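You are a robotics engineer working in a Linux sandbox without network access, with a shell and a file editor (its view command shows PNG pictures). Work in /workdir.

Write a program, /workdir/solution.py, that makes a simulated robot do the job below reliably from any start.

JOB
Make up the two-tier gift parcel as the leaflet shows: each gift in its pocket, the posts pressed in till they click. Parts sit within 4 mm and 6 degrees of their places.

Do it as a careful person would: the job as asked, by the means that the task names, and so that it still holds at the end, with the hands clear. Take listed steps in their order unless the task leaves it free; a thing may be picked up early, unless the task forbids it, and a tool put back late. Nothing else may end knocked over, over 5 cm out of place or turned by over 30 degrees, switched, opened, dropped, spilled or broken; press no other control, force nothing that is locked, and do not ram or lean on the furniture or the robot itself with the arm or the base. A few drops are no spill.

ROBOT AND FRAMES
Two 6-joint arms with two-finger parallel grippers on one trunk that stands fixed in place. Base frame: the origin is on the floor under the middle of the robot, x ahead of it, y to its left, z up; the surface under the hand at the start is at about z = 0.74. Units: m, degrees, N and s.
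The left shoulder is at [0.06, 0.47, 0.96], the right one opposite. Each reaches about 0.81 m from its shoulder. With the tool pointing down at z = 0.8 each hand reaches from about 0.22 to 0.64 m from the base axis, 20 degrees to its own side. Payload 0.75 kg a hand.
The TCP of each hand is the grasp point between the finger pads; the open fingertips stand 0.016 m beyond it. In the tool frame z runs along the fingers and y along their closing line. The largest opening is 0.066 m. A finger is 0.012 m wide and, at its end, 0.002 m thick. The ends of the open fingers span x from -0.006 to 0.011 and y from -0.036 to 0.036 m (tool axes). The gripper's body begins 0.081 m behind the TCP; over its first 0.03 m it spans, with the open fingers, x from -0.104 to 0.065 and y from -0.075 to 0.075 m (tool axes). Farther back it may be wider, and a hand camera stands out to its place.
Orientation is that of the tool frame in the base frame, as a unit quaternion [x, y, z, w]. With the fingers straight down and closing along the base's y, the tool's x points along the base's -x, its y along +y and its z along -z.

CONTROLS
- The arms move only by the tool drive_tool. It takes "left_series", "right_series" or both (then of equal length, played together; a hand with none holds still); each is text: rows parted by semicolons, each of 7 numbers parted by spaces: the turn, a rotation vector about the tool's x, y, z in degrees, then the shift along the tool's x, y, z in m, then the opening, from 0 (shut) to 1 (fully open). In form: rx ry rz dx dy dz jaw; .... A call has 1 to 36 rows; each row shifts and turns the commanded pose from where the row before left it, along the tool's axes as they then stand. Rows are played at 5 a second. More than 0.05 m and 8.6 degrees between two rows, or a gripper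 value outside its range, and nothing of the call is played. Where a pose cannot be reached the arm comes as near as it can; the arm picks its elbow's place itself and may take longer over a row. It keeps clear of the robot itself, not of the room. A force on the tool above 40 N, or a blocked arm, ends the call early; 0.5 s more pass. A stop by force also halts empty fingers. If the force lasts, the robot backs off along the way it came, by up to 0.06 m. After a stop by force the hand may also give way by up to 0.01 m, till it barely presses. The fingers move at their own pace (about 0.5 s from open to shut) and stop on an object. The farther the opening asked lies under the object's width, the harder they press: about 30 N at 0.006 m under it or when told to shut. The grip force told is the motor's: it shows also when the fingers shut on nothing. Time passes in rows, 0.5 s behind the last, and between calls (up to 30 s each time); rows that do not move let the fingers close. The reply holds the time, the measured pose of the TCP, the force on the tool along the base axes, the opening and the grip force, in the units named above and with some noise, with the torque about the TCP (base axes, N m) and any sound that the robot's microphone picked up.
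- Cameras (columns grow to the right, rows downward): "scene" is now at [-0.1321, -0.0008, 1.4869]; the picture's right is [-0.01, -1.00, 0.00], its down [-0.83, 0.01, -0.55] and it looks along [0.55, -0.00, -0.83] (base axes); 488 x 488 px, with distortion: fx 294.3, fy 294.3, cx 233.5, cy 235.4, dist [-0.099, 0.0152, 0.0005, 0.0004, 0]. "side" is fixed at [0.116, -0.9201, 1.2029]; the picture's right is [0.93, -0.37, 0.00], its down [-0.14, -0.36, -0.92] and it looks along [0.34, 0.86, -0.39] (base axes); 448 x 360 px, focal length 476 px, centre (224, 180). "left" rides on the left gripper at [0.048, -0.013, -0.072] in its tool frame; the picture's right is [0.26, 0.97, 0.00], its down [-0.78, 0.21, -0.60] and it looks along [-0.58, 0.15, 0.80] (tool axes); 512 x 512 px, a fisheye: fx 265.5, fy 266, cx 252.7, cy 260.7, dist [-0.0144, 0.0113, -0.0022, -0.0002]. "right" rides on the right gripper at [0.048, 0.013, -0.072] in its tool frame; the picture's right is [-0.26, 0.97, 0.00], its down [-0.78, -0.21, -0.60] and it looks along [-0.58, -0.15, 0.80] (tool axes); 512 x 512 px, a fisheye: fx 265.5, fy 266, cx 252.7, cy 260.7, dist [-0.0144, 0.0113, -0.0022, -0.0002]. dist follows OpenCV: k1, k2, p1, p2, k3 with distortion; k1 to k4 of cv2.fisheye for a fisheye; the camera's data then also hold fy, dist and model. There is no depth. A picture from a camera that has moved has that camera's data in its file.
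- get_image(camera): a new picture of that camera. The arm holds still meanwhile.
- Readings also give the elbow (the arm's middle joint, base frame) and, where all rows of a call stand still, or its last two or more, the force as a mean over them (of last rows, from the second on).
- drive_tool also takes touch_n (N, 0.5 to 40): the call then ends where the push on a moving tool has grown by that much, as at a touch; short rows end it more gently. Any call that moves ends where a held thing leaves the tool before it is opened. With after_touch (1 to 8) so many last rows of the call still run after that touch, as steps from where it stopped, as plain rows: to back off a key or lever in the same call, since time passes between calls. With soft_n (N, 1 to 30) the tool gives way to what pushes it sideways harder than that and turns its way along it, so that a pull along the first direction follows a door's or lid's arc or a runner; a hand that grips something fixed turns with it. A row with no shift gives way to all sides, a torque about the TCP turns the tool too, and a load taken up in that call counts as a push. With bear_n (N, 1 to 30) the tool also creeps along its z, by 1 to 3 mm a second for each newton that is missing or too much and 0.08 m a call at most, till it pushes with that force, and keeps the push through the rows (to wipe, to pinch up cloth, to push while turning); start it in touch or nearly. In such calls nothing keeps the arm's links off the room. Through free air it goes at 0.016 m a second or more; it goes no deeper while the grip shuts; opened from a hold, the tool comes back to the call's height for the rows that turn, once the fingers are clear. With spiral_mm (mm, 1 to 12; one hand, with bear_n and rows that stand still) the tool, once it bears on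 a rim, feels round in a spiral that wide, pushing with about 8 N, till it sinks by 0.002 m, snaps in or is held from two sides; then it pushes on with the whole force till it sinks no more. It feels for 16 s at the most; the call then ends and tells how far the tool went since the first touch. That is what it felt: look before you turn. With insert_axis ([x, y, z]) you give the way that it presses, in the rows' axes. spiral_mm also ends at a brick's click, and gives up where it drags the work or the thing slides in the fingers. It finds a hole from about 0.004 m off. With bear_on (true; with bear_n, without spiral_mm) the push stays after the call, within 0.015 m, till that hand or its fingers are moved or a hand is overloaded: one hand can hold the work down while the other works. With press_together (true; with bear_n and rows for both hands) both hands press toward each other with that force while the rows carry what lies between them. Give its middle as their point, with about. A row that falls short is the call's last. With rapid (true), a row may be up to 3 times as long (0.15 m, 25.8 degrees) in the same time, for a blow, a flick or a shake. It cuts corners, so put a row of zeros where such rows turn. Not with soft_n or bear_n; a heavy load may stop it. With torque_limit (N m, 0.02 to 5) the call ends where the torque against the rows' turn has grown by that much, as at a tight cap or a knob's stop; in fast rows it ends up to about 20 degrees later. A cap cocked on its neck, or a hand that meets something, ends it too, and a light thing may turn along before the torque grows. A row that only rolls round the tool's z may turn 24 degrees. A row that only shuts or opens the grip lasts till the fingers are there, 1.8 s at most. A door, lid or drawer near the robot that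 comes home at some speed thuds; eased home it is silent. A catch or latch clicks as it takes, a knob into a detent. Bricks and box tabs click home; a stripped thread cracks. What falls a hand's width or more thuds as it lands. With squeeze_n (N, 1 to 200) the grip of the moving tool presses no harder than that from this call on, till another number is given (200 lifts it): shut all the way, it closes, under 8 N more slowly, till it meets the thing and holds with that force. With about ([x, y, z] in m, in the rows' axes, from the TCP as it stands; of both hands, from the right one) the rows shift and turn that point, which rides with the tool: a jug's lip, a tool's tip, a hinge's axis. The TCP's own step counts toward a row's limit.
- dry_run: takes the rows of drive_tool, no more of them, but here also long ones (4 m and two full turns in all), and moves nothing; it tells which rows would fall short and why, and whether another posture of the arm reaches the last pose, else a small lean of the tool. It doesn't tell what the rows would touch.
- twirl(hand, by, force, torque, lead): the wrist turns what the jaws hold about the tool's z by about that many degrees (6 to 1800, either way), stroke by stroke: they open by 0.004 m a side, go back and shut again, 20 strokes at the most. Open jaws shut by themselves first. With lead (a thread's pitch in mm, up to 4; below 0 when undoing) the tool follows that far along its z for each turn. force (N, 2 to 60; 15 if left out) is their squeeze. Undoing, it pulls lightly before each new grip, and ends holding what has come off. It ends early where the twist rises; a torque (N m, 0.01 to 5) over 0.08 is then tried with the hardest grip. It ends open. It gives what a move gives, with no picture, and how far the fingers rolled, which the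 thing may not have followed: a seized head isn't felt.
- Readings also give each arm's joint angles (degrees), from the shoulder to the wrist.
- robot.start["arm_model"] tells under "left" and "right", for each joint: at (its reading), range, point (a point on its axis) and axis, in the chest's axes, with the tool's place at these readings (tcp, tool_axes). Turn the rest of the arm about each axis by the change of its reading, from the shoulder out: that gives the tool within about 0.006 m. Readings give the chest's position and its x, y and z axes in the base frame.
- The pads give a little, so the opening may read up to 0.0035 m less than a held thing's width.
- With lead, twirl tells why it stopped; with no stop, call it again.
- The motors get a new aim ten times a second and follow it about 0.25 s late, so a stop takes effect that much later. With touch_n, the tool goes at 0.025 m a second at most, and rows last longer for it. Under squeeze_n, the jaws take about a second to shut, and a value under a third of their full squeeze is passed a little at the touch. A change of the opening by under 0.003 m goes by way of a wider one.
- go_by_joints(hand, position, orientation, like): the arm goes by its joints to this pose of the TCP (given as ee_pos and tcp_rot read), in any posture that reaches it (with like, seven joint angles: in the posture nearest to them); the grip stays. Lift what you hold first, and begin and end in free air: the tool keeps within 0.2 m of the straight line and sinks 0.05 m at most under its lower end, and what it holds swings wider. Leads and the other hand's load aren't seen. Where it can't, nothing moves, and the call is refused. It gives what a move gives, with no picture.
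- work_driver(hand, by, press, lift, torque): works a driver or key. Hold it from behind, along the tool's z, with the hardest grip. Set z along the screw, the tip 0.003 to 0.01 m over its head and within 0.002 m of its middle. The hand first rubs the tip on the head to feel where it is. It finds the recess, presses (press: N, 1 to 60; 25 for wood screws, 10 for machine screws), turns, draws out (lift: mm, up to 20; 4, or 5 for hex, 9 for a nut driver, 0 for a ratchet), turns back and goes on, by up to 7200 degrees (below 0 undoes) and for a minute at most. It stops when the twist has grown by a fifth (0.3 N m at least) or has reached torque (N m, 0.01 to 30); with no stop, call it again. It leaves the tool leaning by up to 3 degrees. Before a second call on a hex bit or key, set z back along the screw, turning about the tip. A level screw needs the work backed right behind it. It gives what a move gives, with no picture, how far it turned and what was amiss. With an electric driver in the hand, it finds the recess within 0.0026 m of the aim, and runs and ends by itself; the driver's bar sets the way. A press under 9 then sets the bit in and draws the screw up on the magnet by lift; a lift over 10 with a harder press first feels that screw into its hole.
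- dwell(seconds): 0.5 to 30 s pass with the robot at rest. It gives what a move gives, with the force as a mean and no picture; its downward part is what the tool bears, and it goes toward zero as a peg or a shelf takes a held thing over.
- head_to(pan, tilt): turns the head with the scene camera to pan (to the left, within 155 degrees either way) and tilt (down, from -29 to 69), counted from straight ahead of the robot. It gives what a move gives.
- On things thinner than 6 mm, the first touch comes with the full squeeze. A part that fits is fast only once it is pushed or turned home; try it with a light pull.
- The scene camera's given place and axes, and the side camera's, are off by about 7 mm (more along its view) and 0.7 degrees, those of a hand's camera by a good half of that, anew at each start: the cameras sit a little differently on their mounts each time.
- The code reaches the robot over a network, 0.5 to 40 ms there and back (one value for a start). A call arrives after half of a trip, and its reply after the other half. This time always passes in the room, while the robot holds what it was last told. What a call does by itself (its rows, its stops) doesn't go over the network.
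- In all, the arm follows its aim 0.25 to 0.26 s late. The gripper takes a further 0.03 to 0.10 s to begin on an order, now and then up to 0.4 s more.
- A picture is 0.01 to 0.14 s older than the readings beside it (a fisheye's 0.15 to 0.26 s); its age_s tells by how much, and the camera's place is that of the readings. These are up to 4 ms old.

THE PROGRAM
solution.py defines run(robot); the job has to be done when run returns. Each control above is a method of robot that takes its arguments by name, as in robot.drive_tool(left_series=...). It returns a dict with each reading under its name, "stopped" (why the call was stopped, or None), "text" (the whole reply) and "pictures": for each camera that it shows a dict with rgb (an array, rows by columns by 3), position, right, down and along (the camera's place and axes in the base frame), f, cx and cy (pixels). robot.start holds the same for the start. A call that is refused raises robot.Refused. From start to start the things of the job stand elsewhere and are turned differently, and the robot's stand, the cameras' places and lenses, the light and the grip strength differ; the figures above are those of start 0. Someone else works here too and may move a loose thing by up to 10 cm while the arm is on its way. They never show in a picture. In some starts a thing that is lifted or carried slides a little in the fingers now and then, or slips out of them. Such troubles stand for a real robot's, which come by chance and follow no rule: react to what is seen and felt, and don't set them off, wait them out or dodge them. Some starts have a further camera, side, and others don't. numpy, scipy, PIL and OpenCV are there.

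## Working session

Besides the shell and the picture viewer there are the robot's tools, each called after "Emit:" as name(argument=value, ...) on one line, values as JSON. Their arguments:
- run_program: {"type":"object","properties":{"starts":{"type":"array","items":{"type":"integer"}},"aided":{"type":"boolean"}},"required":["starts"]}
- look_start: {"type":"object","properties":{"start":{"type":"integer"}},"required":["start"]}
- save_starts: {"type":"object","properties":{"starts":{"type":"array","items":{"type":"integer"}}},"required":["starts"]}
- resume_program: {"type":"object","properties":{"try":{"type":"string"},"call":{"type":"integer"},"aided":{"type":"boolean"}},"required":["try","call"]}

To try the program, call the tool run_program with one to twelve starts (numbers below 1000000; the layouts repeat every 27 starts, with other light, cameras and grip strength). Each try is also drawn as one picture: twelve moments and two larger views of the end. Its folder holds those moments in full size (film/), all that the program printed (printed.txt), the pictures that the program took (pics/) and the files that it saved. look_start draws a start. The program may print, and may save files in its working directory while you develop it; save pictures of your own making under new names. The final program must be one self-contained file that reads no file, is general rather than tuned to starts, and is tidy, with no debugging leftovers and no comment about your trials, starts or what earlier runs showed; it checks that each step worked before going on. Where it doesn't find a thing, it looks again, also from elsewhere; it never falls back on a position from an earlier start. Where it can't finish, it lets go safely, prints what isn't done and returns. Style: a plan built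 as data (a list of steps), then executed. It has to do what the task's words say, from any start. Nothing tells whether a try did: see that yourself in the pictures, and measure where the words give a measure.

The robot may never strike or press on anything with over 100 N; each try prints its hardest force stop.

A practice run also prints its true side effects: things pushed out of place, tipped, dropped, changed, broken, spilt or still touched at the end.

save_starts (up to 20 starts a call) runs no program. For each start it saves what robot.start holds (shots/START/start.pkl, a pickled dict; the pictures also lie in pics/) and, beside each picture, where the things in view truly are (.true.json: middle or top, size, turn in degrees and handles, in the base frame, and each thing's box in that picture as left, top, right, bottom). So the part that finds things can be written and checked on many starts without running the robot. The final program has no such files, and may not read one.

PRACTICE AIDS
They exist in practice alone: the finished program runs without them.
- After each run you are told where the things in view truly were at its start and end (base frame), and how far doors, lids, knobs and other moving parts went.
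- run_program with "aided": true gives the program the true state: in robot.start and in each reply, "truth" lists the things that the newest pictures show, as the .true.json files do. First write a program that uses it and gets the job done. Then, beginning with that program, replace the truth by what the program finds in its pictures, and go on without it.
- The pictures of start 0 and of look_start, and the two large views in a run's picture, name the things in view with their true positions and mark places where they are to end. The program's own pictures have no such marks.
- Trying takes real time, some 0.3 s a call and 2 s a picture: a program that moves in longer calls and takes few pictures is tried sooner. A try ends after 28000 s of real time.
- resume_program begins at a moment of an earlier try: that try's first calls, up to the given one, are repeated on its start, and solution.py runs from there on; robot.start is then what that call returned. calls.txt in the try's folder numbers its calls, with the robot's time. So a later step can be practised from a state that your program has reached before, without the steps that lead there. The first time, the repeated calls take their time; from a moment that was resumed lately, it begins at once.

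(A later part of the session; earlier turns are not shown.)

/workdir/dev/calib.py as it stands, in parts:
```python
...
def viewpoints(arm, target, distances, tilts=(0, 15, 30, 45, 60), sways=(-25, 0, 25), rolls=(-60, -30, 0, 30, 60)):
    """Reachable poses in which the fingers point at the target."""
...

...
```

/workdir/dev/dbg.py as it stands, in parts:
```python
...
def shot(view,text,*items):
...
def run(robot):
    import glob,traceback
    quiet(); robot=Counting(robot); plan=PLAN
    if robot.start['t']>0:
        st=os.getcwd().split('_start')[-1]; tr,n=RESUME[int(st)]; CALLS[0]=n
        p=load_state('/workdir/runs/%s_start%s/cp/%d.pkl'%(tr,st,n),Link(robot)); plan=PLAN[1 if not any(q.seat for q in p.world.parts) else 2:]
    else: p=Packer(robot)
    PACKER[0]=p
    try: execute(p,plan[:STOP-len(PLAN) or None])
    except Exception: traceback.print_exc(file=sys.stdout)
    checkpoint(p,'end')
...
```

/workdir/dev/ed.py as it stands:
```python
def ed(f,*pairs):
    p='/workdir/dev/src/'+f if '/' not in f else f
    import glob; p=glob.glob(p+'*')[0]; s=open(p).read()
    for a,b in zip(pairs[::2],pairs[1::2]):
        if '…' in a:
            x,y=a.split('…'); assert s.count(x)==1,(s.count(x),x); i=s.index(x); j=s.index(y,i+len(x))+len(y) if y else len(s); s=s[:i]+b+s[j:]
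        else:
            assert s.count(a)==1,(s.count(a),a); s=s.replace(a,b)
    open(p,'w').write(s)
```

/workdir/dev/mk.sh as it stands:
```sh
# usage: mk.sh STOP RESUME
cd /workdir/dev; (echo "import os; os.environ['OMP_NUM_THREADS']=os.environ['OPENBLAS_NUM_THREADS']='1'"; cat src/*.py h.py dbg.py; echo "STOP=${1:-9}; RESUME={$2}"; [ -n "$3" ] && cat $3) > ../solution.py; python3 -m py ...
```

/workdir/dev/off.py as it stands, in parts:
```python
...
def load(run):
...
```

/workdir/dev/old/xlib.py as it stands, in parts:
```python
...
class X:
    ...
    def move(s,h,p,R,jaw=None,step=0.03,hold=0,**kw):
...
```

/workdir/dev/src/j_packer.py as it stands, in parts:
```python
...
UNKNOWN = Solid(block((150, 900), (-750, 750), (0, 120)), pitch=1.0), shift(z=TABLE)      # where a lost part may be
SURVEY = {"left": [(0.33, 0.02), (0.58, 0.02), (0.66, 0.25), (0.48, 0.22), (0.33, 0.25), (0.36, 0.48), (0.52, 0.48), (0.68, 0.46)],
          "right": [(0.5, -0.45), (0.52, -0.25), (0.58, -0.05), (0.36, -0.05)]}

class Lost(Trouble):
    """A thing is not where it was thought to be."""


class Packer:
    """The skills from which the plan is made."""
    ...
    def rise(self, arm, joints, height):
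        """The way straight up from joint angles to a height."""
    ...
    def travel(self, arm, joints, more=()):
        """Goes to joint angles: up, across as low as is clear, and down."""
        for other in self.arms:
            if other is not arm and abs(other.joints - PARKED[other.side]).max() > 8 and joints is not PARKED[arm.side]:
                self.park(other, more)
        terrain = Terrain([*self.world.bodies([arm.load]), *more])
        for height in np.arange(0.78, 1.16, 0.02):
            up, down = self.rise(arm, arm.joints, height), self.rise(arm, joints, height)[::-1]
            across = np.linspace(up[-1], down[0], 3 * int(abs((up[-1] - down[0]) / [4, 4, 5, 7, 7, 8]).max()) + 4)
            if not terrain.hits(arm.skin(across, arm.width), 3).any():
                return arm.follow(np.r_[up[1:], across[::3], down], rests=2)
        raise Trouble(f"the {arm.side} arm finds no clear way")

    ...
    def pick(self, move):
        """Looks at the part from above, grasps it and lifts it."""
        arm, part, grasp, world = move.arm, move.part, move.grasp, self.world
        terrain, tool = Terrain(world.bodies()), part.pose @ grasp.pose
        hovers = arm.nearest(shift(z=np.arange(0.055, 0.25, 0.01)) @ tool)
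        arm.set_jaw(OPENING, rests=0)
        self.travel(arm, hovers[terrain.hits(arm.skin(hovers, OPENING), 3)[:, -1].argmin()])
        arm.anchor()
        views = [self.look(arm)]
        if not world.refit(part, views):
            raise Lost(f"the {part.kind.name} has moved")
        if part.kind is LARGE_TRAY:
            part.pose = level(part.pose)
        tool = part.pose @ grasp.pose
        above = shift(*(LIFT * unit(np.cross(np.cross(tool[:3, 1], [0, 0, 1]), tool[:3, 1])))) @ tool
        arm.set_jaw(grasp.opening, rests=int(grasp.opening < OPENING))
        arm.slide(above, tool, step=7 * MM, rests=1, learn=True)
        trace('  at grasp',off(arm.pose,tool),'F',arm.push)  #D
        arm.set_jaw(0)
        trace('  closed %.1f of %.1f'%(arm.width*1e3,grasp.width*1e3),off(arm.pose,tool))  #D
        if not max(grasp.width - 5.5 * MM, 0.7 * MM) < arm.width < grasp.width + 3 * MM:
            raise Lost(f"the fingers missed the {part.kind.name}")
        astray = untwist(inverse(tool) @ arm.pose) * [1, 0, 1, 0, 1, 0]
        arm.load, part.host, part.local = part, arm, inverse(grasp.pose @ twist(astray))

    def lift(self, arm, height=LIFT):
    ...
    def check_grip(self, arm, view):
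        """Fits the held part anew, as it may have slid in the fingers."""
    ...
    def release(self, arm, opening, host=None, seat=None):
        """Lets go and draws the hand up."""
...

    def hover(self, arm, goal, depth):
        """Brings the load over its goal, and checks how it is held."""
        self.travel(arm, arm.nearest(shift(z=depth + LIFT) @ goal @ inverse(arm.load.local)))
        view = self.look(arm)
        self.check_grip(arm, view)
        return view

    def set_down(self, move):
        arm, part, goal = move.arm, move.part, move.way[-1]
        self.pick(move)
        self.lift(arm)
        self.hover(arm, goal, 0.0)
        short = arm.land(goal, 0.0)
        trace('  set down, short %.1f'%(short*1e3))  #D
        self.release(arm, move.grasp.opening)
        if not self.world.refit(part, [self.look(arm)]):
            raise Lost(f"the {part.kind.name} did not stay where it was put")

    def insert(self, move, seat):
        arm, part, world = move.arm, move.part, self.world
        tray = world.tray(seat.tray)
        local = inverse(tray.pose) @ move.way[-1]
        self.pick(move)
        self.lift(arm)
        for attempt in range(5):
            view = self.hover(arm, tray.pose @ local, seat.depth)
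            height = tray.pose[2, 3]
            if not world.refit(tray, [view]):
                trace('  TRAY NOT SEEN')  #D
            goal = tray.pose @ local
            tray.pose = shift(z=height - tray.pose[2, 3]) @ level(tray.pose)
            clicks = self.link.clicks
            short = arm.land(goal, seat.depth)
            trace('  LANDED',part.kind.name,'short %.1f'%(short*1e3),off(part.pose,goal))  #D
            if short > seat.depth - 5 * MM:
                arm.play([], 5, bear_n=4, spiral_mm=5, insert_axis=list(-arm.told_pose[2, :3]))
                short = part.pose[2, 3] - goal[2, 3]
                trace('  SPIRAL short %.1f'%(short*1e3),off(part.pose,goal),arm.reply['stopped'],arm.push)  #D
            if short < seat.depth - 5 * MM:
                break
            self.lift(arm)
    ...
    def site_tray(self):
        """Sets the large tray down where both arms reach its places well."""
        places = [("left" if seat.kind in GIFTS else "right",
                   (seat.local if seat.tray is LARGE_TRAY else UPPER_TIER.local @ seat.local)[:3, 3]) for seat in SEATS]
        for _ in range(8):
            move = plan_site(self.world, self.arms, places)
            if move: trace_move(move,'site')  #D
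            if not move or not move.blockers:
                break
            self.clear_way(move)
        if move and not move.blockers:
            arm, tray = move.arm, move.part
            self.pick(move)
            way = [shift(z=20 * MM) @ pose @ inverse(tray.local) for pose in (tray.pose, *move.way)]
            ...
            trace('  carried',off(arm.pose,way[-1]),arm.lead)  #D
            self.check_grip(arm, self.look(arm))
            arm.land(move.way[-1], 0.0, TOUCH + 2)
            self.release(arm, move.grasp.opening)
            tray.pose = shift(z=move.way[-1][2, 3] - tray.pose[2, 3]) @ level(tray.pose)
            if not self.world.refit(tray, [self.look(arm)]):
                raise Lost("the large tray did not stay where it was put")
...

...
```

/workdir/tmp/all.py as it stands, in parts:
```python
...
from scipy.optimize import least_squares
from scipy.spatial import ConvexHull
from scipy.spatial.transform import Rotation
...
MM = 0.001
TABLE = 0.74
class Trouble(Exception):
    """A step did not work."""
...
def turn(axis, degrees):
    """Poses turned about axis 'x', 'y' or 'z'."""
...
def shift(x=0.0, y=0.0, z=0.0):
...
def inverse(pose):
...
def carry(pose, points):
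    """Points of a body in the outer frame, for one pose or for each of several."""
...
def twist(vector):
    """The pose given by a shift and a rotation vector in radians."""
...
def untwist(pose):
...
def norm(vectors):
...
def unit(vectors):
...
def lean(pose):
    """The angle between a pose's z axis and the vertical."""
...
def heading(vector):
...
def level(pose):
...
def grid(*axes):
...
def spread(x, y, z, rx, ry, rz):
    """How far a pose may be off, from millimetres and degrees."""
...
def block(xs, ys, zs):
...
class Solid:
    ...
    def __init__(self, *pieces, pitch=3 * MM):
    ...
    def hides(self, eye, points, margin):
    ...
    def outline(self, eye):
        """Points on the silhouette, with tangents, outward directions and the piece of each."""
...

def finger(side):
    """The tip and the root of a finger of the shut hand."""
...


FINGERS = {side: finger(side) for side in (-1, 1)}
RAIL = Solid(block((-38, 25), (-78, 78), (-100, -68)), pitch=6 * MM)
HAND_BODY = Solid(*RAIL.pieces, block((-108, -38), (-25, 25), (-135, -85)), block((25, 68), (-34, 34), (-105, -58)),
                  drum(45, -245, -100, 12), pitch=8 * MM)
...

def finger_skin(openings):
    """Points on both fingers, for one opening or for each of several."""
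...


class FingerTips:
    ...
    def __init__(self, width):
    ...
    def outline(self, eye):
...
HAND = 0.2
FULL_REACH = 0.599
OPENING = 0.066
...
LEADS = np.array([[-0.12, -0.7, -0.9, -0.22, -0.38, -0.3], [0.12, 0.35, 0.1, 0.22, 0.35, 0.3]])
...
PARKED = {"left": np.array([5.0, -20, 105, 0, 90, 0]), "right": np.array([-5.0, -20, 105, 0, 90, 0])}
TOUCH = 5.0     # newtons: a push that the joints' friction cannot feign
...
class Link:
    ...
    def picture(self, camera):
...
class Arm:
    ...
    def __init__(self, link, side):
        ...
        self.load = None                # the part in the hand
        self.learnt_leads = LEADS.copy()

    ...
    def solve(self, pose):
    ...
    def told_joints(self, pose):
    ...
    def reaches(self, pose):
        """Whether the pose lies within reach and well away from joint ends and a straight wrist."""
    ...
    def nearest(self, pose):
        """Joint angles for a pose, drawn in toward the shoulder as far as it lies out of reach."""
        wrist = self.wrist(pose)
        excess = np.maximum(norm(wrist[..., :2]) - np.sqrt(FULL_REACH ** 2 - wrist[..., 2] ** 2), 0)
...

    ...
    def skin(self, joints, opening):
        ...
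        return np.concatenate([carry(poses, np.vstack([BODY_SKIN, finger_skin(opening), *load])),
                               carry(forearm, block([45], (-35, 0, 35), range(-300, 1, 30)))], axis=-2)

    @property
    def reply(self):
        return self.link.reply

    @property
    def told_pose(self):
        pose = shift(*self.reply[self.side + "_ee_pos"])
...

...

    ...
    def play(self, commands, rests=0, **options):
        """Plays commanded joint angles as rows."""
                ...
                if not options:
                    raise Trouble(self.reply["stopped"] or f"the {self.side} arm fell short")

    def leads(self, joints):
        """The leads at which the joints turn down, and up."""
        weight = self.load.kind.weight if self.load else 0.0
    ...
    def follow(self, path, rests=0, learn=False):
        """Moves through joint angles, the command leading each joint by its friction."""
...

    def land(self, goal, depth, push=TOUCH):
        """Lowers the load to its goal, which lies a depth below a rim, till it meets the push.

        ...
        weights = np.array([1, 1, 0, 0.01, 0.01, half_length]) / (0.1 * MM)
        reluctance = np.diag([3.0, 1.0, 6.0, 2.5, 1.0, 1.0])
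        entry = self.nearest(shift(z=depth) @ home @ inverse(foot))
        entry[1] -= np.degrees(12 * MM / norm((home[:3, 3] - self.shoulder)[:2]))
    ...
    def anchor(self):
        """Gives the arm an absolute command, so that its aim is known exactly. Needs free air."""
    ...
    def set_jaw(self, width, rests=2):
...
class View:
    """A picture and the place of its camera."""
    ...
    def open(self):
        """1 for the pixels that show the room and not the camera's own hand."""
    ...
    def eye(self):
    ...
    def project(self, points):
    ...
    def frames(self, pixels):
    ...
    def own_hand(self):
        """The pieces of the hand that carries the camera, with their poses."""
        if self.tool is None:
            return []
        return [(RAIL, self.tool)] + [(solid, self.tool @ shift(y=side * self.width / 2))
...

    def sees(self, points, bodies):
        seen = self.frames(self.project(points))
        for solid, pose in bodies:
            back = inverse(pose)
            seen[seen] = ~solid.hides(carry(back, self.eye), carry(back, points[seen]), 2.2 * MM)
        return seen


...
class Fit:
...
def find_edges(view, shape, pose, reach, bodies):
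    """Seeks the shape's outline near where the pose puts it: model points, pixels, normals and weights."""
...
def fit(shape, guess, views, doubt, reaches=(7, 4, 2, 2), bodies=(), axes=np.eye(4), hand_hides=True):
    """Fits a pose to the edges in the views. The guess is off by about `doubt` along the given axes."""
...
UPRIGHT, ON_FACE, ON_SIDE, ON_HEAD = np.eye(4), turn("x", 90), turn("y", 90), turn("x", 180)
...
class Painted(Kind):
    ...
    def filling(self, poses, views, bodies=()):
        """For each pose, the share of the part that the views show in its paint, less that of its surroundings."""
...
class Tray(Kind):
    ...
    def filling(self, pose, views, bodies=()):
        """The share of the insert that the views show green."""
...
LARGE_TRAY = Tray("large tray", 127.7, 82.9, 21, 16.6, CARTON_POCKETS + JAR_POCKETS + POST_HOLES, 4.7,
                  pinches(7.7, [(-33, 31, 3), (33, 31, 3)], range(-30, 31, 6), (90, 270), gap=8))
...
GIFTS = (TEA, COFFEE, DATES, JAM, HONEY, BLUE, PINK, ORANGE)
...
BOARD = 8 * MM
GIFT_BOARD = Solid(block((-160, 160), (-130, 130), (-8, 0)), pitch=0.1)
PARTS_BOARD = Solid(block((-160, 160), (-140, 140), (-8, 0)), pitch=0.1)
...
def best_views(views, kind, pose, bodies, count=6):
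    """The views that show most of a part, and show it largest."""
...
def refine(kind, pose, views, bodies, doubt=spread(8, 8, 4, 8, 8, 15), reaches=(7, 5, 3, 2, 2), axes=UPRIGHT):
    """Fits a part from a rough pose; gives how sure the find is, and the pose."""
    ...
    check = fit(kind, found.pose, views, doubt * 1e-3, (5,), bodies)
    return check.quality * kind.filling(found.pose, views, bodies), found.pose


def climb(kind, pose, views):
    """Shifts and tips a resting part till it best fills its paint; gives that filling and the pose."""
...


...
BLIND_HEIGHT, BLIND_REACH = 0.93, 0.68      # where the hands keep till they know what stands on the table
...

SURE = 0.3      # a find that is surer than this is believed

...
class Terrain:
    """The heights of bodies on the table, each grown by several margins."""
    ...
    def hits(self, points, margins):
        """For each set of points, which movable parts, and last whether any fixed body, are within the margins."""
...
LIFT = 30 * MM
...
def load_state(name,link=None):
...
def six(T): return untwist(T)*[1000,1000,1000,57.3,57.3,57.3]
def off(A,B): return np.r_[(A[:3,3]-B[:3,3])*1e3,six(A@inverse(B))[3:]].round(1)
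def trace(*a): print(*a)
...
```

View /workdir/tmp/m.png

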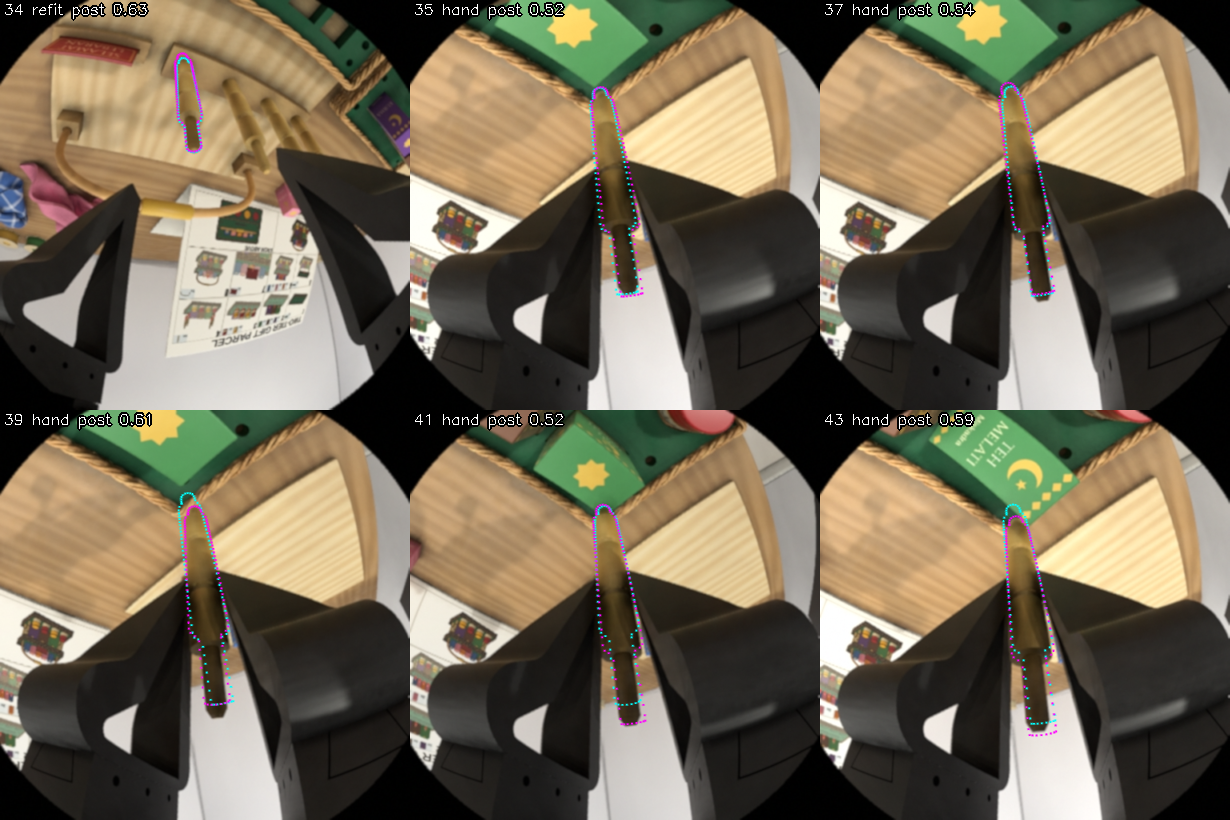

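```bash
cd /workdir/dev; cat w4.sh; python3 - <<'E'
from ed import ed
ed('e_','def fit(shape, guess…','''def fit(shape, guess, views, doubt, reaches=(7, 4, 2, 2), bodies=(), axes=np.eye(4), hand_hides=True):
    """Fits a pose to the edges in the views. The guess is off by about `doubt` along the given axes.

    A seventh unknown is by how many pixels light and blur swell the outline.
    """
    frame = axes.copy()
    frame[:3, 3] = guess[:3, 3]
    change, pose, firmness = np.zeros(7), guess, ERRING_ALIKE / np.r_[doubt, shape.SWELL] ** 2
    for reach in reaches:
        edges = [find_edges(view, shape, pose, reach, [*bodies, *(view.own_hand() if hand_hides else ())])
                 for view in views]
        weights = np.concatenate([edge[3] for edge in edges])
        misses, slopes = [], []
        for view, (points, found, normals, _) in zip(views, edges):
            places = carry(pose, points)
            moved = (view.project(places + np.r_[np.zeros((1, 3)), frame[:3, :3].T * 1e-5][:, None]) * normals).sum(-1)
            slope = (moved[1:] - moved[0]).T / 1e-5
            slopes.append(np.c_[slope, np.cross((places - pose[:3, 3]) @ frame[:3, :3], slope), np.ones(len(slope))])
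            misses.append((found * normals).sum(1) - moved[0] - change[6])
        misses, slopes, step = np.concatenate(misses), np.vstack(slopes), np.zeros(7)
        for scale in reach / np.array([1.5, 2, 3, 4, 4, 4]):
            left = misses - slopes @ step
            weighted = slopes.T * weights / (0.25 + 0.25 * (left / scale) ** 2)
            information = weighted @ slopes
            step = np.linalg.solve(information + np.diag(firmness), weighted @ misses - change * firmness)
        change = change + step
        pose = frame @ twist(change[:6]) @ inverse(frame) @ guess
    fit.swell = change[6]  #D
    return Fit(pose, information[:6, :6], int((weights[abs(left) < 1.2] > 0.25).sum()), len(weights))
''','GAMMA = 2.2\n','GAMMA = 2.2\nERRING_ALIKE = 12       # so many neighbouring edge points share their error\n')
ed('c_','    def __init__(self, width):','    SWELL = 0.001\n\n    def __init__(self, width):','14))\n\n    SWELL','14))\n    SWELL')
ed('f_','''paints of its pieces."""

''','''paints of its pieces."""

    SWELL = 0.7

''','    TO_FLOOR, TO_SHADE, TO_RATTAN = range(3)\n','    TO_FLOOR, TO_SHADE, TO_RATTAN = range(3)\n    SWELL = 0.001\n')
E
cat > t1.py <<'E'
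from off import *
for n in (6,10,14,18,22,26,30,34):
    v,text,items,scr=load_state('/workdir/runs/029_start10/shots/%03d.pkl'%n); k,P=items[1]; scr=[b for b in scr if norm(b[1][:3,3]-P[:3,3])>.005]
    P=level(P); P[2,3]=k.foot+(.74 if P[2,3]-k.foot<.744 else .748)
    o=[]
    for d in spread(3,3,1,.4,.4,8),spread(5,5,2,4,4,8):
        s,Q=refine(k,P,[v],scr,d); o+=['%.2f'%s,off(Q,P),'sw%.1f'%fit.swell]
    print(n,k.name[:6],*o)
for n in (7,11,15,19,23,27,31,35,37,39):
    v,text,items,scr=load_state('/workdir/runs/029_start10/shots/%03d.pkl'%n); k,P=items[1]; scr=[b for b in scr if norm(b[1][:3,3]-P[:3,3])>.005]
    o=[]
    for d in spread(1,.6,1,.5,1,.5),spread(4,.6,4,.5,5,.5):
        s,Q=refine(k,P,[v],scr,d,(14,10,7,4,3,2),v.tool); o+=['%.2f'%s,six(inverse(v.tool)@Q@inverse(P)@v.tool).round(1),'sw%.1f'%fit.swell]
    print(n,k.name[:6],*o)
E
python3 t1.py
```

```text
rm -f ../tmp/f_*.png; python3 w4.py c27 c29 c39 c40 > /tmp/a & python3 w4.py c46 c50 c52 c53; wait; cat /tmp/a
python3 -c "
import cv2,glob,numpy as np
F=glob.glob('/workdir/tmp/f_*.png'); print(len(F)); F and cv2.imwrite('/workdir/tmp/m.png',np.vstack([cv2.imread(f) for f in F[:5]]))"
6 date c 0.79 [-0.4 -0.9 -0.8 -0.   0.  -0. ] sw-0.8 0.81 [-0.1 -0.4 -1.6 -0.3  0.3 -0.1] sw-0.5
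10 coffee 0.38 [ 1.  -1.2 -0.6  0.1  0.   0.1] sw-0.7 0.40 [ 1.  -0.9 -1.3  0.4  0.   0.1] sw-0.4
14 tea ca 0.81 [-0.3 -0.5 -1.   0.   0.  -0.2] sw-0.7 0.79 [ 0.3 -0.9 -1.7 -0.2 -0.1 -0.2] sw-0.3
18 honey  0.35 [-0.8  0.8 -0.2  0.  -0.   0.1] sw-0.3 0.35 [-0.6  0.9 -0.3  0.1 -0.8  0.1] sw-0.2
22 jam ja 0.31 [-1.   0.1 -0.  -0.  -0.   0.3] sw-0.1 0.34 [ 0.7  0.4 -0.2  0.6 -4.5  0.1] sw-0.2
26 honey  0.34 [-1.  -0.1 -0.2 -0.  -0.   0.4] sw-0.3 0.35 [-0.8 -0.2 -0.5 -0.  -0.5 -0.4] sw-0.3
30 jam ja 0.32 [-1.3  0.9 -0.1 -0.  -0.  -0.4] sw-0.1 0.28 [ 0.2 -0.7 -0.3 -4.1 -3.9 -0.5] sw-0.3
34 post 0.65 [-0.4 -0.6  0.1 -0.1 -0.  -1.2] sw0.4 0.66 [-1.4 -1.3  0.2 -0.8  1.1 -0.7] sw0.2
7 date c 0.71 [-0.5  0.9 -0.7 -0.  -0.5  0.2] sw-0.0 0.70 [-0.4  0.9 -0.7  0.  -0.8  0.2] sw-0.0
11 coffee 0.10 [-0.5  1.  -0.7  0.2 -0.1  0.2] sw-0.2 0.13 [-0.6  1.  -0.7  0.2 -0.8  0.2] sw-0.2
15 tea ca 0.70 [-0.4  0.7 -0.6 -0.   0.3  0.3] sw0.1 0.71 [-0.7  0.7 -1.   0.1  1.1  0.3] sw-0.2
19 honey  0.21 [ 0.8  0.3  0.3  0.   0.3 -0. ] sw0.3 0.36 [ 0.3  0.7  0.4  0.1  3.7 -0. ] sw0.5
23 jam ja 0.20 [ 1.7  0.2  1.   0.  -0.  -0. ] sw0.0 0.42 [ 2.2  0.1  0.8  0.1  4.5 -0. ] sw-0.0
27 honey  0.36 [2.  0.7 0.4 0.  0.1 0. ] sw0.7 0.46 [0.5 0.7 1.  0.  6.3 0. ] sw0.5
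31 jam ja 0.12 [ 1.3  0.1  0.8  0.1 -0.1 -0. ] sw0.2 0.38 [ 3.   0.1 -1.  -0.   3.9  0. ] sw0.3
35 post 0.49 [-0.2  0.8  0.1 -0.  -0.   0. ] sw0.2 0.52 [-1.3  0.6  1.  -0.   0.2  0. ] sw0.4
37 post 0.45 [ 0.2 -0.5 -0.2  0.3  0.1 -0.1] sw0.3 0.48 [ 0.6 -0.3 -0.5  0.2  2.3 -0.1] sw-0.0
39 post 0.16 [-0.2  0.7  0.1 -0.2 -0.1  0.1] sw-0.1 0.57 [ 1.5  0.4 -1.5 -0.4 -8.9  0.1] sw0.3
```

```bash
cd /workdir/dev; python3 - <<'E'
from ed import ed
ed('a_','import ConvexHull','import ConvexHull, cKDTree')
ed('d_','''        """Joint angles for a pose, drawn in toward the shoulder as far as it lies out of reach."""
''','''        """Joint angles for a pose. A lack of reach is made up by tilting the hand, then by drawing it in."""
        wrist = self.wrist(pose)
        pivot = shift(*(pose[..., :3, 3] - [0, 0, 0.04]).T) @ turn("z", heading(wrist))
        pose = pivot @ turn("y", -np.clip(np.degrees((norm(wrist) - FULL_REACH) / HAND), 0, 4)) @ inverse(pivot) @ pose
''','block([45], (-35, 0, 35), range(-300, 1, 30)))], axis=-2)\n','''block((-45, 45), (-35, 0, 35), range(-300, 1, 30)))], axis=-2)

    def bodies(self):
        return [(HAND_BODY, self.pose), *fingers_at(self.pose, self.width)]
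''',
'''    def land(self, goal, depth, push=TOUCH):''','''    def poise(self, goal, depth):
        """Brings the load to just above the rim behind which its goal lies, the shoulder going down."""
        entry = self.nearest(shift(z=depth) @ goal @ inverse(self.load.local))
        entry[1] -= np.degrees(12 * MM / norm((goal[:3, 3] - self.shoulder)[:2]))
        self.follow(np.r_[np.linspace(self.joints, entry - [0, 0.3, 0, 0, 0, 0], 5)[1:], [entry]], rests=1)

    def land(self, goal, depth, push=TOUCH):''',
'''        reluctance = np.diag([3.0, 1.0, 6.0, 2.5, 1.0, 1.0])\n…        patience = 8''','''        reluctance, patience = np.diag([3.0, 1.0, 6.0, 2.5, 1.0, 1.0]), 8''',
'''                    raise Trouble(self.reply["stopped"] or f"the {self.side} arm fell short")
''','''                    raise Trouble(self.reply["stopped"] or f"the {self.side} arm fell short")
            if self.load and not self.holds:
                raise Trouble(f"the {self.load.kind.name} has slipped out of the fingers")
''','''    @property
    def push(self):''','''    @property
    def holds(self):
        return self.width > 0.5 * self.held_width

    @property
    def push(self):''','''        self.learnt_leads = LEADS''','''        self.held_width = 0.0
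        self.learnt_leads = LEADS''')
ed('c_','def finger_skin(','''def fingers_at(tool, width):
    return [(solid, tool @ shift(y=side * width / 2)) for side, solid in FINGERS.items()]


def finger_skin(''')
ed('e_','''        if self.tool is None:\n…FINGERS.items()]''','''        return [] if self.tool is None else [(RAIL, self.tool), *fingers_at(self.tool, self.width)]''',
'''    @property
    def eye(self):''','''    def move(self, change):
        self.tool, self.pose = change @ self.tool, change @ self.pose

    @property
    def eye(self):''')
ed('g_','return check.quality * kind.filling(found.pose, views, bodies), found.pose','return check.quality * max(kind.filling(found.pose, views, bodies), 0), found.pose')
ed('h_','''    def refit(self, part, views):…        return sureness > SURE
''','''    def settled(self, kind, pose):
        """The nearby pose in which a part rests flat on the table or a board, if there is one."""
        up = pose[2, :3]
        flat = unit(up * [1, 1, 0]) if not kind.turns and abs(up[2]) < 0.5 else np.sign(up) * (abs(up) == abs(up).max())
        rest = pose @ twist(np.r_[0, 0, 0, unit(np.cross(flat, up)) * np.arccos(min(flat @ up, 1))])
        points = carry(rest, kind.points)
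        points = points[points[:, 2] < points[:, 2].min() + MM]
        over = [board.distance(carry(inverse(place), points) * [1, 1, 0] - [0, 0, BOARD / 2]) < -MM
                for board, place in self.fixtures.items() if board in (GIFT_BOARD, PARTS_BOARD)]
        share = np.any(over, axis=0).mean()
        drop = points[:, 2].min() - TABLE - BOARD * (share > 0)
        return shift(z=-drop) @ rest if flat @ up > 0.985 and abs(drop) < 4.5 * MM and not 0 < share < 0.6 else None

    def refit(self, part, views, screens=()):
        """Fits a part anew where it is thought to rest, and tells whether it is there."""
        kind, screens = part.kind, [*self.screens([part]), *screens]
        views, settled = best_views(views, kind, part.pose, screens), self.settled(kind, part.pose)
        if isinstance(kind, Tray):
            doubts = spread(1.5, 1.5, 1, 0.3, 0.3, 0.4), spread(8, 8, 1, 0.3, 0.3, 5)
        else:
            doubts = spread(2, 2, 1, *[2 if settled is None else 0.4] * 2, 3), spread(8, 8, 4, 6, 6, 12)
        sureness, pose = track(kind, part.pose if settled is None else settled, views, screens, doubts)
        trace('  refit',kind.name,len(views),'%.2f'%sureness,off(pose,part.pose),'loose'*track.loose,'unsettled'*(settled is None)); [shot(v,'refit %s %.2f'%(kind.name,sureness),(kind,pose),(kind,part.pose)) for v in views[:2]]  #D
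        if sureness > FAIRLY_SURE:
            part.pose = pose
        return sureness > FAIRLY_SURE

    def align(self, view, tray, screens):
        """Corrects a view's place so that it shows the tray where that is thought to be."""
        found = fit(tray.kind, tray.pose, [view], spread(2, 2, 1.5, 0.4, 0.4, 0.4), bodies=[*self.screens([tray]), *screens])
        trace('  align %.2f'%found.quality,found.matched,off(found.pose,tray.pose))  #D
        view.move(tray.pose @ inverse(found.pose))
''','SURE = 0.3      # a find that is surer than this is believed','SURE, FAIRLY_SURE = 0.3, 0.2      # how sure a new find must be, and how sure one in the expected place')
ed('g_','def climb(kind','''def track(kind, pose, views, bodies, doubts, axes=UPRIGHT):
    """Fits a part with the smaller of two doubts, unless the larger clearly suits the views better."""
    near = refine(kind, pose, views, bodies, doubts[0], (6, 4, 3, 2), axes)
    far = refine(kind, pose, views, bodies, doubts[1], (18, 14, 10, 7, 4, 3, 2), axes)
    track.loose = bool(far[0] > 1.25 * near[0] + 0.02)  #D
    return far if far[0] > 1.25 * near[0] + 0.02 else near


def climb(kind''')
ed('j_','''class Lost(Trouble):
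    """A thing is not where it was thought to be."""
''','''def viewpoints(arm, target, rise, nearest):
    """Poses from which a hand's camera shows a point, with the bearing and the cost of each."""
    bearing, slope, distance, roll = grid(range(-105, 106, 15), range(30, 81, 10), (0, 0.04, 0.1, 0.17), (-30, 0, 30)).T
    tools = (shift(*target) @ turn("z", heading(target - arm.shoulder) + bearing) @ turn("y", 90 + slope)
             @ turn("z", 90 + roll) @ shift(z=-nearest - distance) @ turn("x", -18) @ inverse(arm.mount))
    costs, chosen = abs(slope - rise) / 15 + 20 * distance + abs(roll) / 60, arm.reaches(tools)
    return tools[chosen], bearing[chosen], costs[chosen]
''',
'''    def travel(self, arm, joints, more=()):…    def nearest_arm''','''    def route(self, arm, start, goal, terrain):
        """Joint angles that lead up, across as low as is clear, and down."""
        for height in np.arange(0.78, 1.2, 0.02):
            up, down = self.rise(arm, start, height), self.rise(arm, goal, height)[::-1]
            across = np.linspace(up[-1], down[0], 3 * int(abs((up[-1] - down[0]) / [4, 4, 5, 7, 7, 8]).max()) + 4)
            if not terrain.hits(arm.skin(across, arm.width), 3).any():
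                return np.r_[up[1:], across[::3], down]
        raise Trouble(f"the {arm.side} arm finds no clear way")

    def travel(self, arm, joints, more=()):
        """Goes to joint angles, after the other arm has made way."""
        if abs(self.other(arm).joints - PARKED[self.other(arm).side]).max() > 8 and joints is not PARKED[arm.side]:
            self.park(self.other(arm), more)
        arm.follow(self.route(arm, arm.joints, joints, Terrain([*self.world.bodies([arm.load]), *more])), rests=2)

    def park(self, arm, more=()):
        self.travel(arm, PARKED[arm.side], more)

    def look(self, arm):
        return View(self.link.picture(arm.side), arm)

    def look_at(self, arm, target, bearing=0):
        """A view of a point, as nearly as can be from the given side of the arm."""
        terrain = Terrain([*self.world.bodies(), UNKNOWN])
        tools, bearings, costs = viewpoints(arm, target, 55, 0.25)
        for joints in arm.solve(tools[np.argsort(costs + abs(bearings - bearing) / 30)]):
            skin = arm.skin(joints[None], OPENING)
            if not terrain.hits(skin, 3).any() and (self.world.fixtures or skin[..., 0].max() < BLIND_REACH):
                self.travel(arm, joints, [UNKNOWN])
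                return [self.look(arm)]
        return []

    def watch(self, holder):
        """Two views of an arm's load, taken by the other arm from unlike sides."""
        arm, part, terrain = self.other(holder), holder.load, Terrain(self.world.bodies())
        marks = carry(part.pose, part.kind.skin)
        marks = marks[marks[:, 2] <= np.median(marks[:, 2]) + 5 * MM]
        taken = cKDTree(np.vstack(holder.skin(holder.nearest(shift(z=np.arange(-0.03, 0.07, 0.03)) @ holder.pose), OPENING)))

        def meets(joints):
            return np.isfinite(taken.query(arm.skin(joints, OPENING), distance_upper_bound=ARM_GAP)[0]).any(1)

        tools, bearings, costs = viewpoints(arm, np.r_[marks.mean(0)[:2], marks[:, 2].min()], 40, 0.14 + 0.7 * part.kind.radius)
        postures, screens = arm.solve(tools), [*self.world.screens([part]), *holder.bodies()]
        costs[terrain.hits(arm.skin(postures, OPENING), 3).any(1) | meets(postures)] = np.inf
        for index in np.flatnonzero(np.isfinite(costs)):
            costs[index] += 8 * hidden(carry(tools[index], arm.mount[:3, 3]), marks, screens).mean()
        alike, views = 6 * np.cos(np.radians(bearings[:, None] - bearings)) ** 2, []
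        with_other = (alike + costs).min(1, initial=np.inf)
        arm.set_jaw(OPENING, rests=0)
        while len(views) < 2 and np.isfinite(costs).any():
            index = (costs + with_other).argmin()
            costs[index], path = np.inf, self.route(arm, arm.joints, postures[index], terrain)
            if not meets(np.r_[path, self.route(arm, postures[index], PARKED[arm.side], terrain)]).any():
                arm.follow(path, rests=2)
                views.append(self.look(arm))
                with_other = alike[index]
        return views

    def other(self, arm):
        return self.arms[arm is self.arms[0]]

    def nearest_arm''',
'SURVEY = {','ARM_GAP = 35 * MM\nSURVEY = {',
'''        astray = untwist(inverse(tool)''','''        arm.held_width = arm.width
        astray = untwist(inverse(tool)''',
'''    def check_grip(self, arm, view):…            part.pose = pose
''','''    def check_grip(self, arm, views, doubts=IN_HAND, screens=()):
        """Fits the held part anew, as it may have slid in the fingers; tells whether it was seen well."""
        part = arm.load
        sureness, pose = track(part.kind, part.pose, views, [*self.world.screens([part]), *screens], doubts, arm.pose)
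        trace('  in hand',len(views),'%.2f'%sureness,six(inverse(arm.pose)@pose@inverse(part.local)),'w %.1f'%(arm.width*1e3),'loose'*track.loose); [shot(v,'hand %s %.2f'%(part.kind.name,sureness),(part.kind,pose),(part.kind,part.pose)) for v in views]  #D
        if sureness > 0.5 * FAIRLY_SURE:
            part.pose = pose
        return sureness > FAIRLY_SURE
''','ARM_GAP = 35 * MM\n','''ARM_GAP = 35 * MM
# How far a held part may be off, along the tool's axes: if it has stayed put, and if it has slid.
IN_HAND = spread(1, 0.6, 1, 0.5, 1, 0.5), spread(6, 0.6, 6, 0.7, 7, 0.7)
WATCHED = spread(2, 2, 2, 1, 1.5, 1), spread(6, 3, 6, 2, 7, 2)
''',
'''    def hover(self, arm, goal, depth):…    def clear_way''','''    def hover(self, arm, goal, depth):
        self.travel(arm, arm.nearest(shift(z=depth + LIFT) @ goal @ inverse(arm.load.local)))

    def set_down(self, move):
        arm, part, goal = move.arm, move.part, move.way[-1]
        self.pick(move)
        self.lift(arm)
        self.hover(arm, goal, 0.0)
        self.check_grip(arm, [self.look(arm)])
        arm.poise(goal, 0.0)
        short = arm.land(goal, 0.0)
        trace('  set down, short %.1f'%(short*1e3))  #D
        self.release(arm, move.grasp.opening)
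        if not self.world.refit(part, [self.look(arm)]):
            raise Trouble(f"the {part.kind.name} did not stay where it was put")

    def line_up(self, arm, tray, local, depth, watched):
        """Poises the load over its place in a tray, after a look at both."""
        self.hover(arm, tray.pose @ local, depth)
        views = [self.look(arm)]
        seen = [self.check_grip(arm, views), self.world.refit(tray, views)]
        arm.poise(tray.pose @ local, depth)
        views = self.watch(arm) if watched or not all(seen) else []
        if views:
            self.world.refit(tray, views, arm.bodies())
            for view in views:
                self.world.align(view, tray, arm.bodies())
            self.check_grip(arm, views, WATCHED, arm.bodies())

    def insert(self, move, seat):
        arm, part, world = move.arm, move.part, self.world
        tray = world.tray(seat.tray)
        local, plain = inverse(tray.pose) @ move.way[-1], part.kind in GIFTS and lean(part.pose) < 3
        self.pick(move)
        self.lift(arm)
        for attempt in range(5):
            self.line_up(arm, tray, local, seat.depth, attempt or not plain)
            goal, clicks = tray.pose @ local, self.link.clicks
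            short = arm.land(goal, seat.depth)
            trace('  LANDED',part.kind.name,'short %.1f'%(short*1e3),off(part.pose,goal))  #D
            if short < seat.depth - 5 * MM:
                break
            self.lift(arm)
            arm.anchor()
        else:
            raise Trouble(f"the {part.kind.name} does not go in")
        while seat.clicks and self.link.clicks == clicks and arm.push < 14:
            arm.play(arm.told_joints(arm.aim) + [0, 0.3, 0.13, 0, 0, 0])
            trace('  press',off(part.pose,goal),arm.push,self.link.clicks-clicks)  #D
        self.release(arm, move.grasp.opening, tray, seat)
        part.local = local
        view = self.look(arm)
        world.refit(part, [view])
        part.local = local

    def clear_way''',
'self.check_grip(arm, self.look(arm))\n','self.check_grip(arm, [self.look(arm)])\n            arm.poise(move.way[-1], 0.0)\n',
'''            tray.pose = shift(z=move.way[-1][2, 3] - tray.pose[2, 3]) @ level(tray.pose)
            if not''','''            tray.pose = move.way[-1]
            if not''','''was put")
            tray.pose = shift(z=move.way[-1][2, 3] - tray.pose[2, 3]) @ level(tray.pose)''','was put")',
'''        if part.kind is LARGE_TRAY:
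            part.pose = level(part.pose)
''','')
s=open('src/j_packer.py').read().replace('Lost(','Trouble('); open('src/j_packer.py','w').write(s)
ed('/workdir/dev/dbg.py',"    PACKER[0]=p\n","    PACKER[0]=p; q=Packer(robot); p.__dict__={**q.__dict__,**p.__dict__}; p.world.__dict__={**q.world.__dict__,**p.world.__dict__}\n    for a,b in zip(p.arms,q.arms): a.__dict__={**b.__dict__,**a.__dict__}\n")
ed('e_','''        seen = self.frames(self.project(points))\n…        return seen
''','''        seen = self.frames(self.project(points))
        seen[seen] = ~hidden(self.eye, points[seen], bodies)
        return seen
''')
ed('c_','def finger(side):','''def hidden(eye, points, bodies):
    """Which of the points lie behind bodies, which are pairs of a solid and its pose."""
    behind = np.zeros(len(points), bool)
    for solid, pose in bodies:
        back = inverse(pose)
        behind[~behind] = solid.hides(carry(back, eye), carry(back, points[~behind]), 2.2 * MM)
    return behind


def finger(side):''')
E
cat > o.sh <<'E'
# usage: o.sh RUN [from-pattern]
for d in /workdir/runs/$1*; do echo "## $d"; sed -n "/${2:-.}/,\$p" $d/out.txt | grep -v '   land h\|  find ' | awk '/^     shot/{printf " #%s",$2;next}{printf "\n%s",substr($0,1,150)}' | sed 's/  */ /g; s/\[ /[/g'; echo; done
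E
sh mk.sh 9 "10:('029',370)"
```

```text
(no output)
```

Emit:
resume_program(try="029_start10", call=370)

```text
start 10: the program crashed; ended at 557 s after 0 calls; force stops 0; side effects: none; picture: runs/030_start10/film.png
truly, at the start (base frame, m): large rattan tray middle [0.436, 0.006, 0.756], turned -91.0 degrees; tea carton middle [0.722, 0.337, 0.778], turned -40.0 degrees; coffee carton middle [0.407, 0.509, 0.778], turned -114.0 degrees; date carton middle [0.559, 0.491, 0.778], turned -125.0 degrees; small jam jar middle [0.304, 0.432, 0.776], turned -113.0 degrees; small honey jar middle [0.576, 0.183, 0.776], turned -64.0 degrees; small jam jar middle [0.408, 0.304, 0.776], turned -85.0 degrees; small honey jar middle [0.398, 0.227, 0.776], turned -7.0 degrees; small rattan tray middle [0.337, -0.3, 0.764], turned -90.0 degrees; sweet carton middle [0.422, 0.386, 0.775], turned -88.0 degrees; sweet carton middle [0.589, -0.063, 0.767], turned -87.0 degrees; sweet carton middle [0.638, 0.256, 0.767], turned 137.0 degrees; sweet carton middle [0.475, 0.207, 0.775], turned 74.0 degrees; sweet carton middle [0.493, 0.322, 0.775], turned 125.0 degrees; greeting sign middle [0.457, -0.395, 0.771], turned -90.0 degrees; rattan arch middle [0.552, -0.3, 0.8], turned -90.0 degrees
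truly, at the end (base frame, m): large rattan tray middle [0.33, -0.011, 0.756], turned -89.0 degrees; tea carton middle [0.364, 0.055, 0.784], turned -88.0 degrees; coffee carton middle [0.365, -0.011, 0.784], turned 90.0 degrees; date carton middle [0.365, -0.077, 0.784], turned 91.0 degrees; small jam jar middle [0.282, -0.042, 0.774], turned -153.0 degrees; small honey jar middle [0.281, 0.018, 0.774], turned -75.0 degrees; small jam jar middle [0.28, 0.078, 0.774], turned -70.0 degrees; small honey jar middle [0.283, -0.102, 0.774], turned -4.0 degrees; small rattan tray middle [0.337, -0.3, 0.764], turned -90.0 degrees; sweet carton middle [0.422, 0.386, 0.775], turned -88.0 degrees; sweet carton middle [0.589, -0.063, 0.767], turned -87.0 degrees; sweet carton middle [0.638, 0.256, 0.767], turned 137.0 degrees; sweet carton middle [0.475, 0.207, 0.775], turned 74.0 degrees; sweet carton middle [0.493, 0.322, 0.775], turned 125.0 degrees; greeting sign middle [0.457, -0.395, 0.771], turned -90.0 degrees; rattan arch middle [0.552, -0.3, 0.8], turned -90.0 degrees
Traceback (most recent call last):
  File "solution.py", line 1902, in run
    PACKER[0]=p; q=Packer(robot); p.__dict__={**q.__dict__,**p.__dict__}; p.world.__dict__={**q.world.__dict__,**p.world.__dict__}
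                   ~~~~~~^^^^^^^
  File "solution.py", line 1521, in __init__
    self.arms = [Arm(self.link, side) for side in SHOULDERS]
                 ~~~^^^^^^^^^^^^^^^^^
  File "solution.py", line 323, in __init__
    self.mount = self.told_mount = inverse(self.told_pose) @ camera_pose(self.reply["pictures"][side])
                                                                         ~~~~~~~~~~~~~~~~~~~~~~^^^^^^
KeyError: 'right'
```

```bash
cd /workdir/dev; sed -i "s|q=Packer(robot); p.__dict__|q=Packer(type('R',(),dict(start=pickle.load(open('/workdir/shots/0/start.pkl','rb'))))); p.__dict__|" dbg.py; sh mk.sh 9 "10:('029',370)"
```

```text
(no output)
```

Emit:
resume_program(try="029_start10", call=370)

```text
start 10: the program ran to its end; ended at 950 s after 239 calls; force stops 0; side effects: none; picture: runs/031_start10/film.png
truly, at the start (base frame, m): large rattan tray middle [0.436, 0.006, 0.756], turned -91.0 degrees; tea carton middle [0.722, 0.337, 0.778], turned -40.0 degrees; coffee carton middle [0.407, 0.509, 0.778], turned -114.0 degrees; date carton middle [0.559, 0.491, 0.778], turned -125.0 degrees; small jam jar middle [0.304, 0.432, 0.776], turned -113.0 degrees; small honey jar middle [0.576, 0.183, 0.776], turned -64.0 degrees; small jam jar middle [0.408, 0.304, 0.776], turned -85.0 degrees; small honey jar middle [0.398, 0.227, 0.776], turned -7.0 degrees; small rattan tray middle [0.337, -0.3, 0.764], turned -90.0 degrees; sweet carton middle [0.422, 0.386, 0.775], turned -88.0 degrees; sweet carton middle [0.589, -0.063, 0.767], turned -87.0 degrees; sweet carton middle [0.638, 0.256, 0.767], turned 137.0 degrees; sweet carton middle [0.475, 0.207, 0.775], turned 74.0 degrees; sweet carton middle [0.493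, 0.322, 0.775], turned 125.0 degrees; greeting sign middle [0.457, -0.395, 0.771], turned -90.0 degrees; rattan arch middle [0.552, -0.3, 0.8], turned -90.0 degrees
truly, at the end (base frame, m): large rattan tray middle [0.33, -0.01, 0.756], turned -89.0 degrees; tea carton middle [0.364, 0.056, 0.784], turned -88.0 degrees; coffee carton middle [0.366, -0.011, 0.784], turned 90.0 degrees; date carton middle [0.366, -0.076, 0.784], turned 91.0 degrees; small jam jar middle [0.283, -0.041, 0.774], turned -153.0 degrees; small honey jar middle [0.281, 0.018, 0.774], turned -74.0 degrees; small jam jar middle [0.28, 0.079, 0.774], turned -70.0 degrees; small honey jar middle [0.283, -0.101, 0.774], turned -4.0 degrees; small rattan tray middle [0.339, -0.298, 0.764], turned -90.0 degrees; sweet carton middle [0.422, 0.386, 0.775], turned -88.0 degrees; sweet carton middle [0.589, -0.063, 0.767], turned -87.0 degrees; sweet carton middle [0.638, 0.256, 0.767], turned 137.0 degrees; sweet carton middle [0.475, 0.207, 0.775], turned 74.0 degrees; sweet carton middle [0.493, 0.322, 0.775], turned 125.0 degrees; greeting sign middle [0.457, -0.395, 0.771], turned -90.0 degrees; rattan arch middle [0.552, -0.3, 0.8], turned -90.0 degrees
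```

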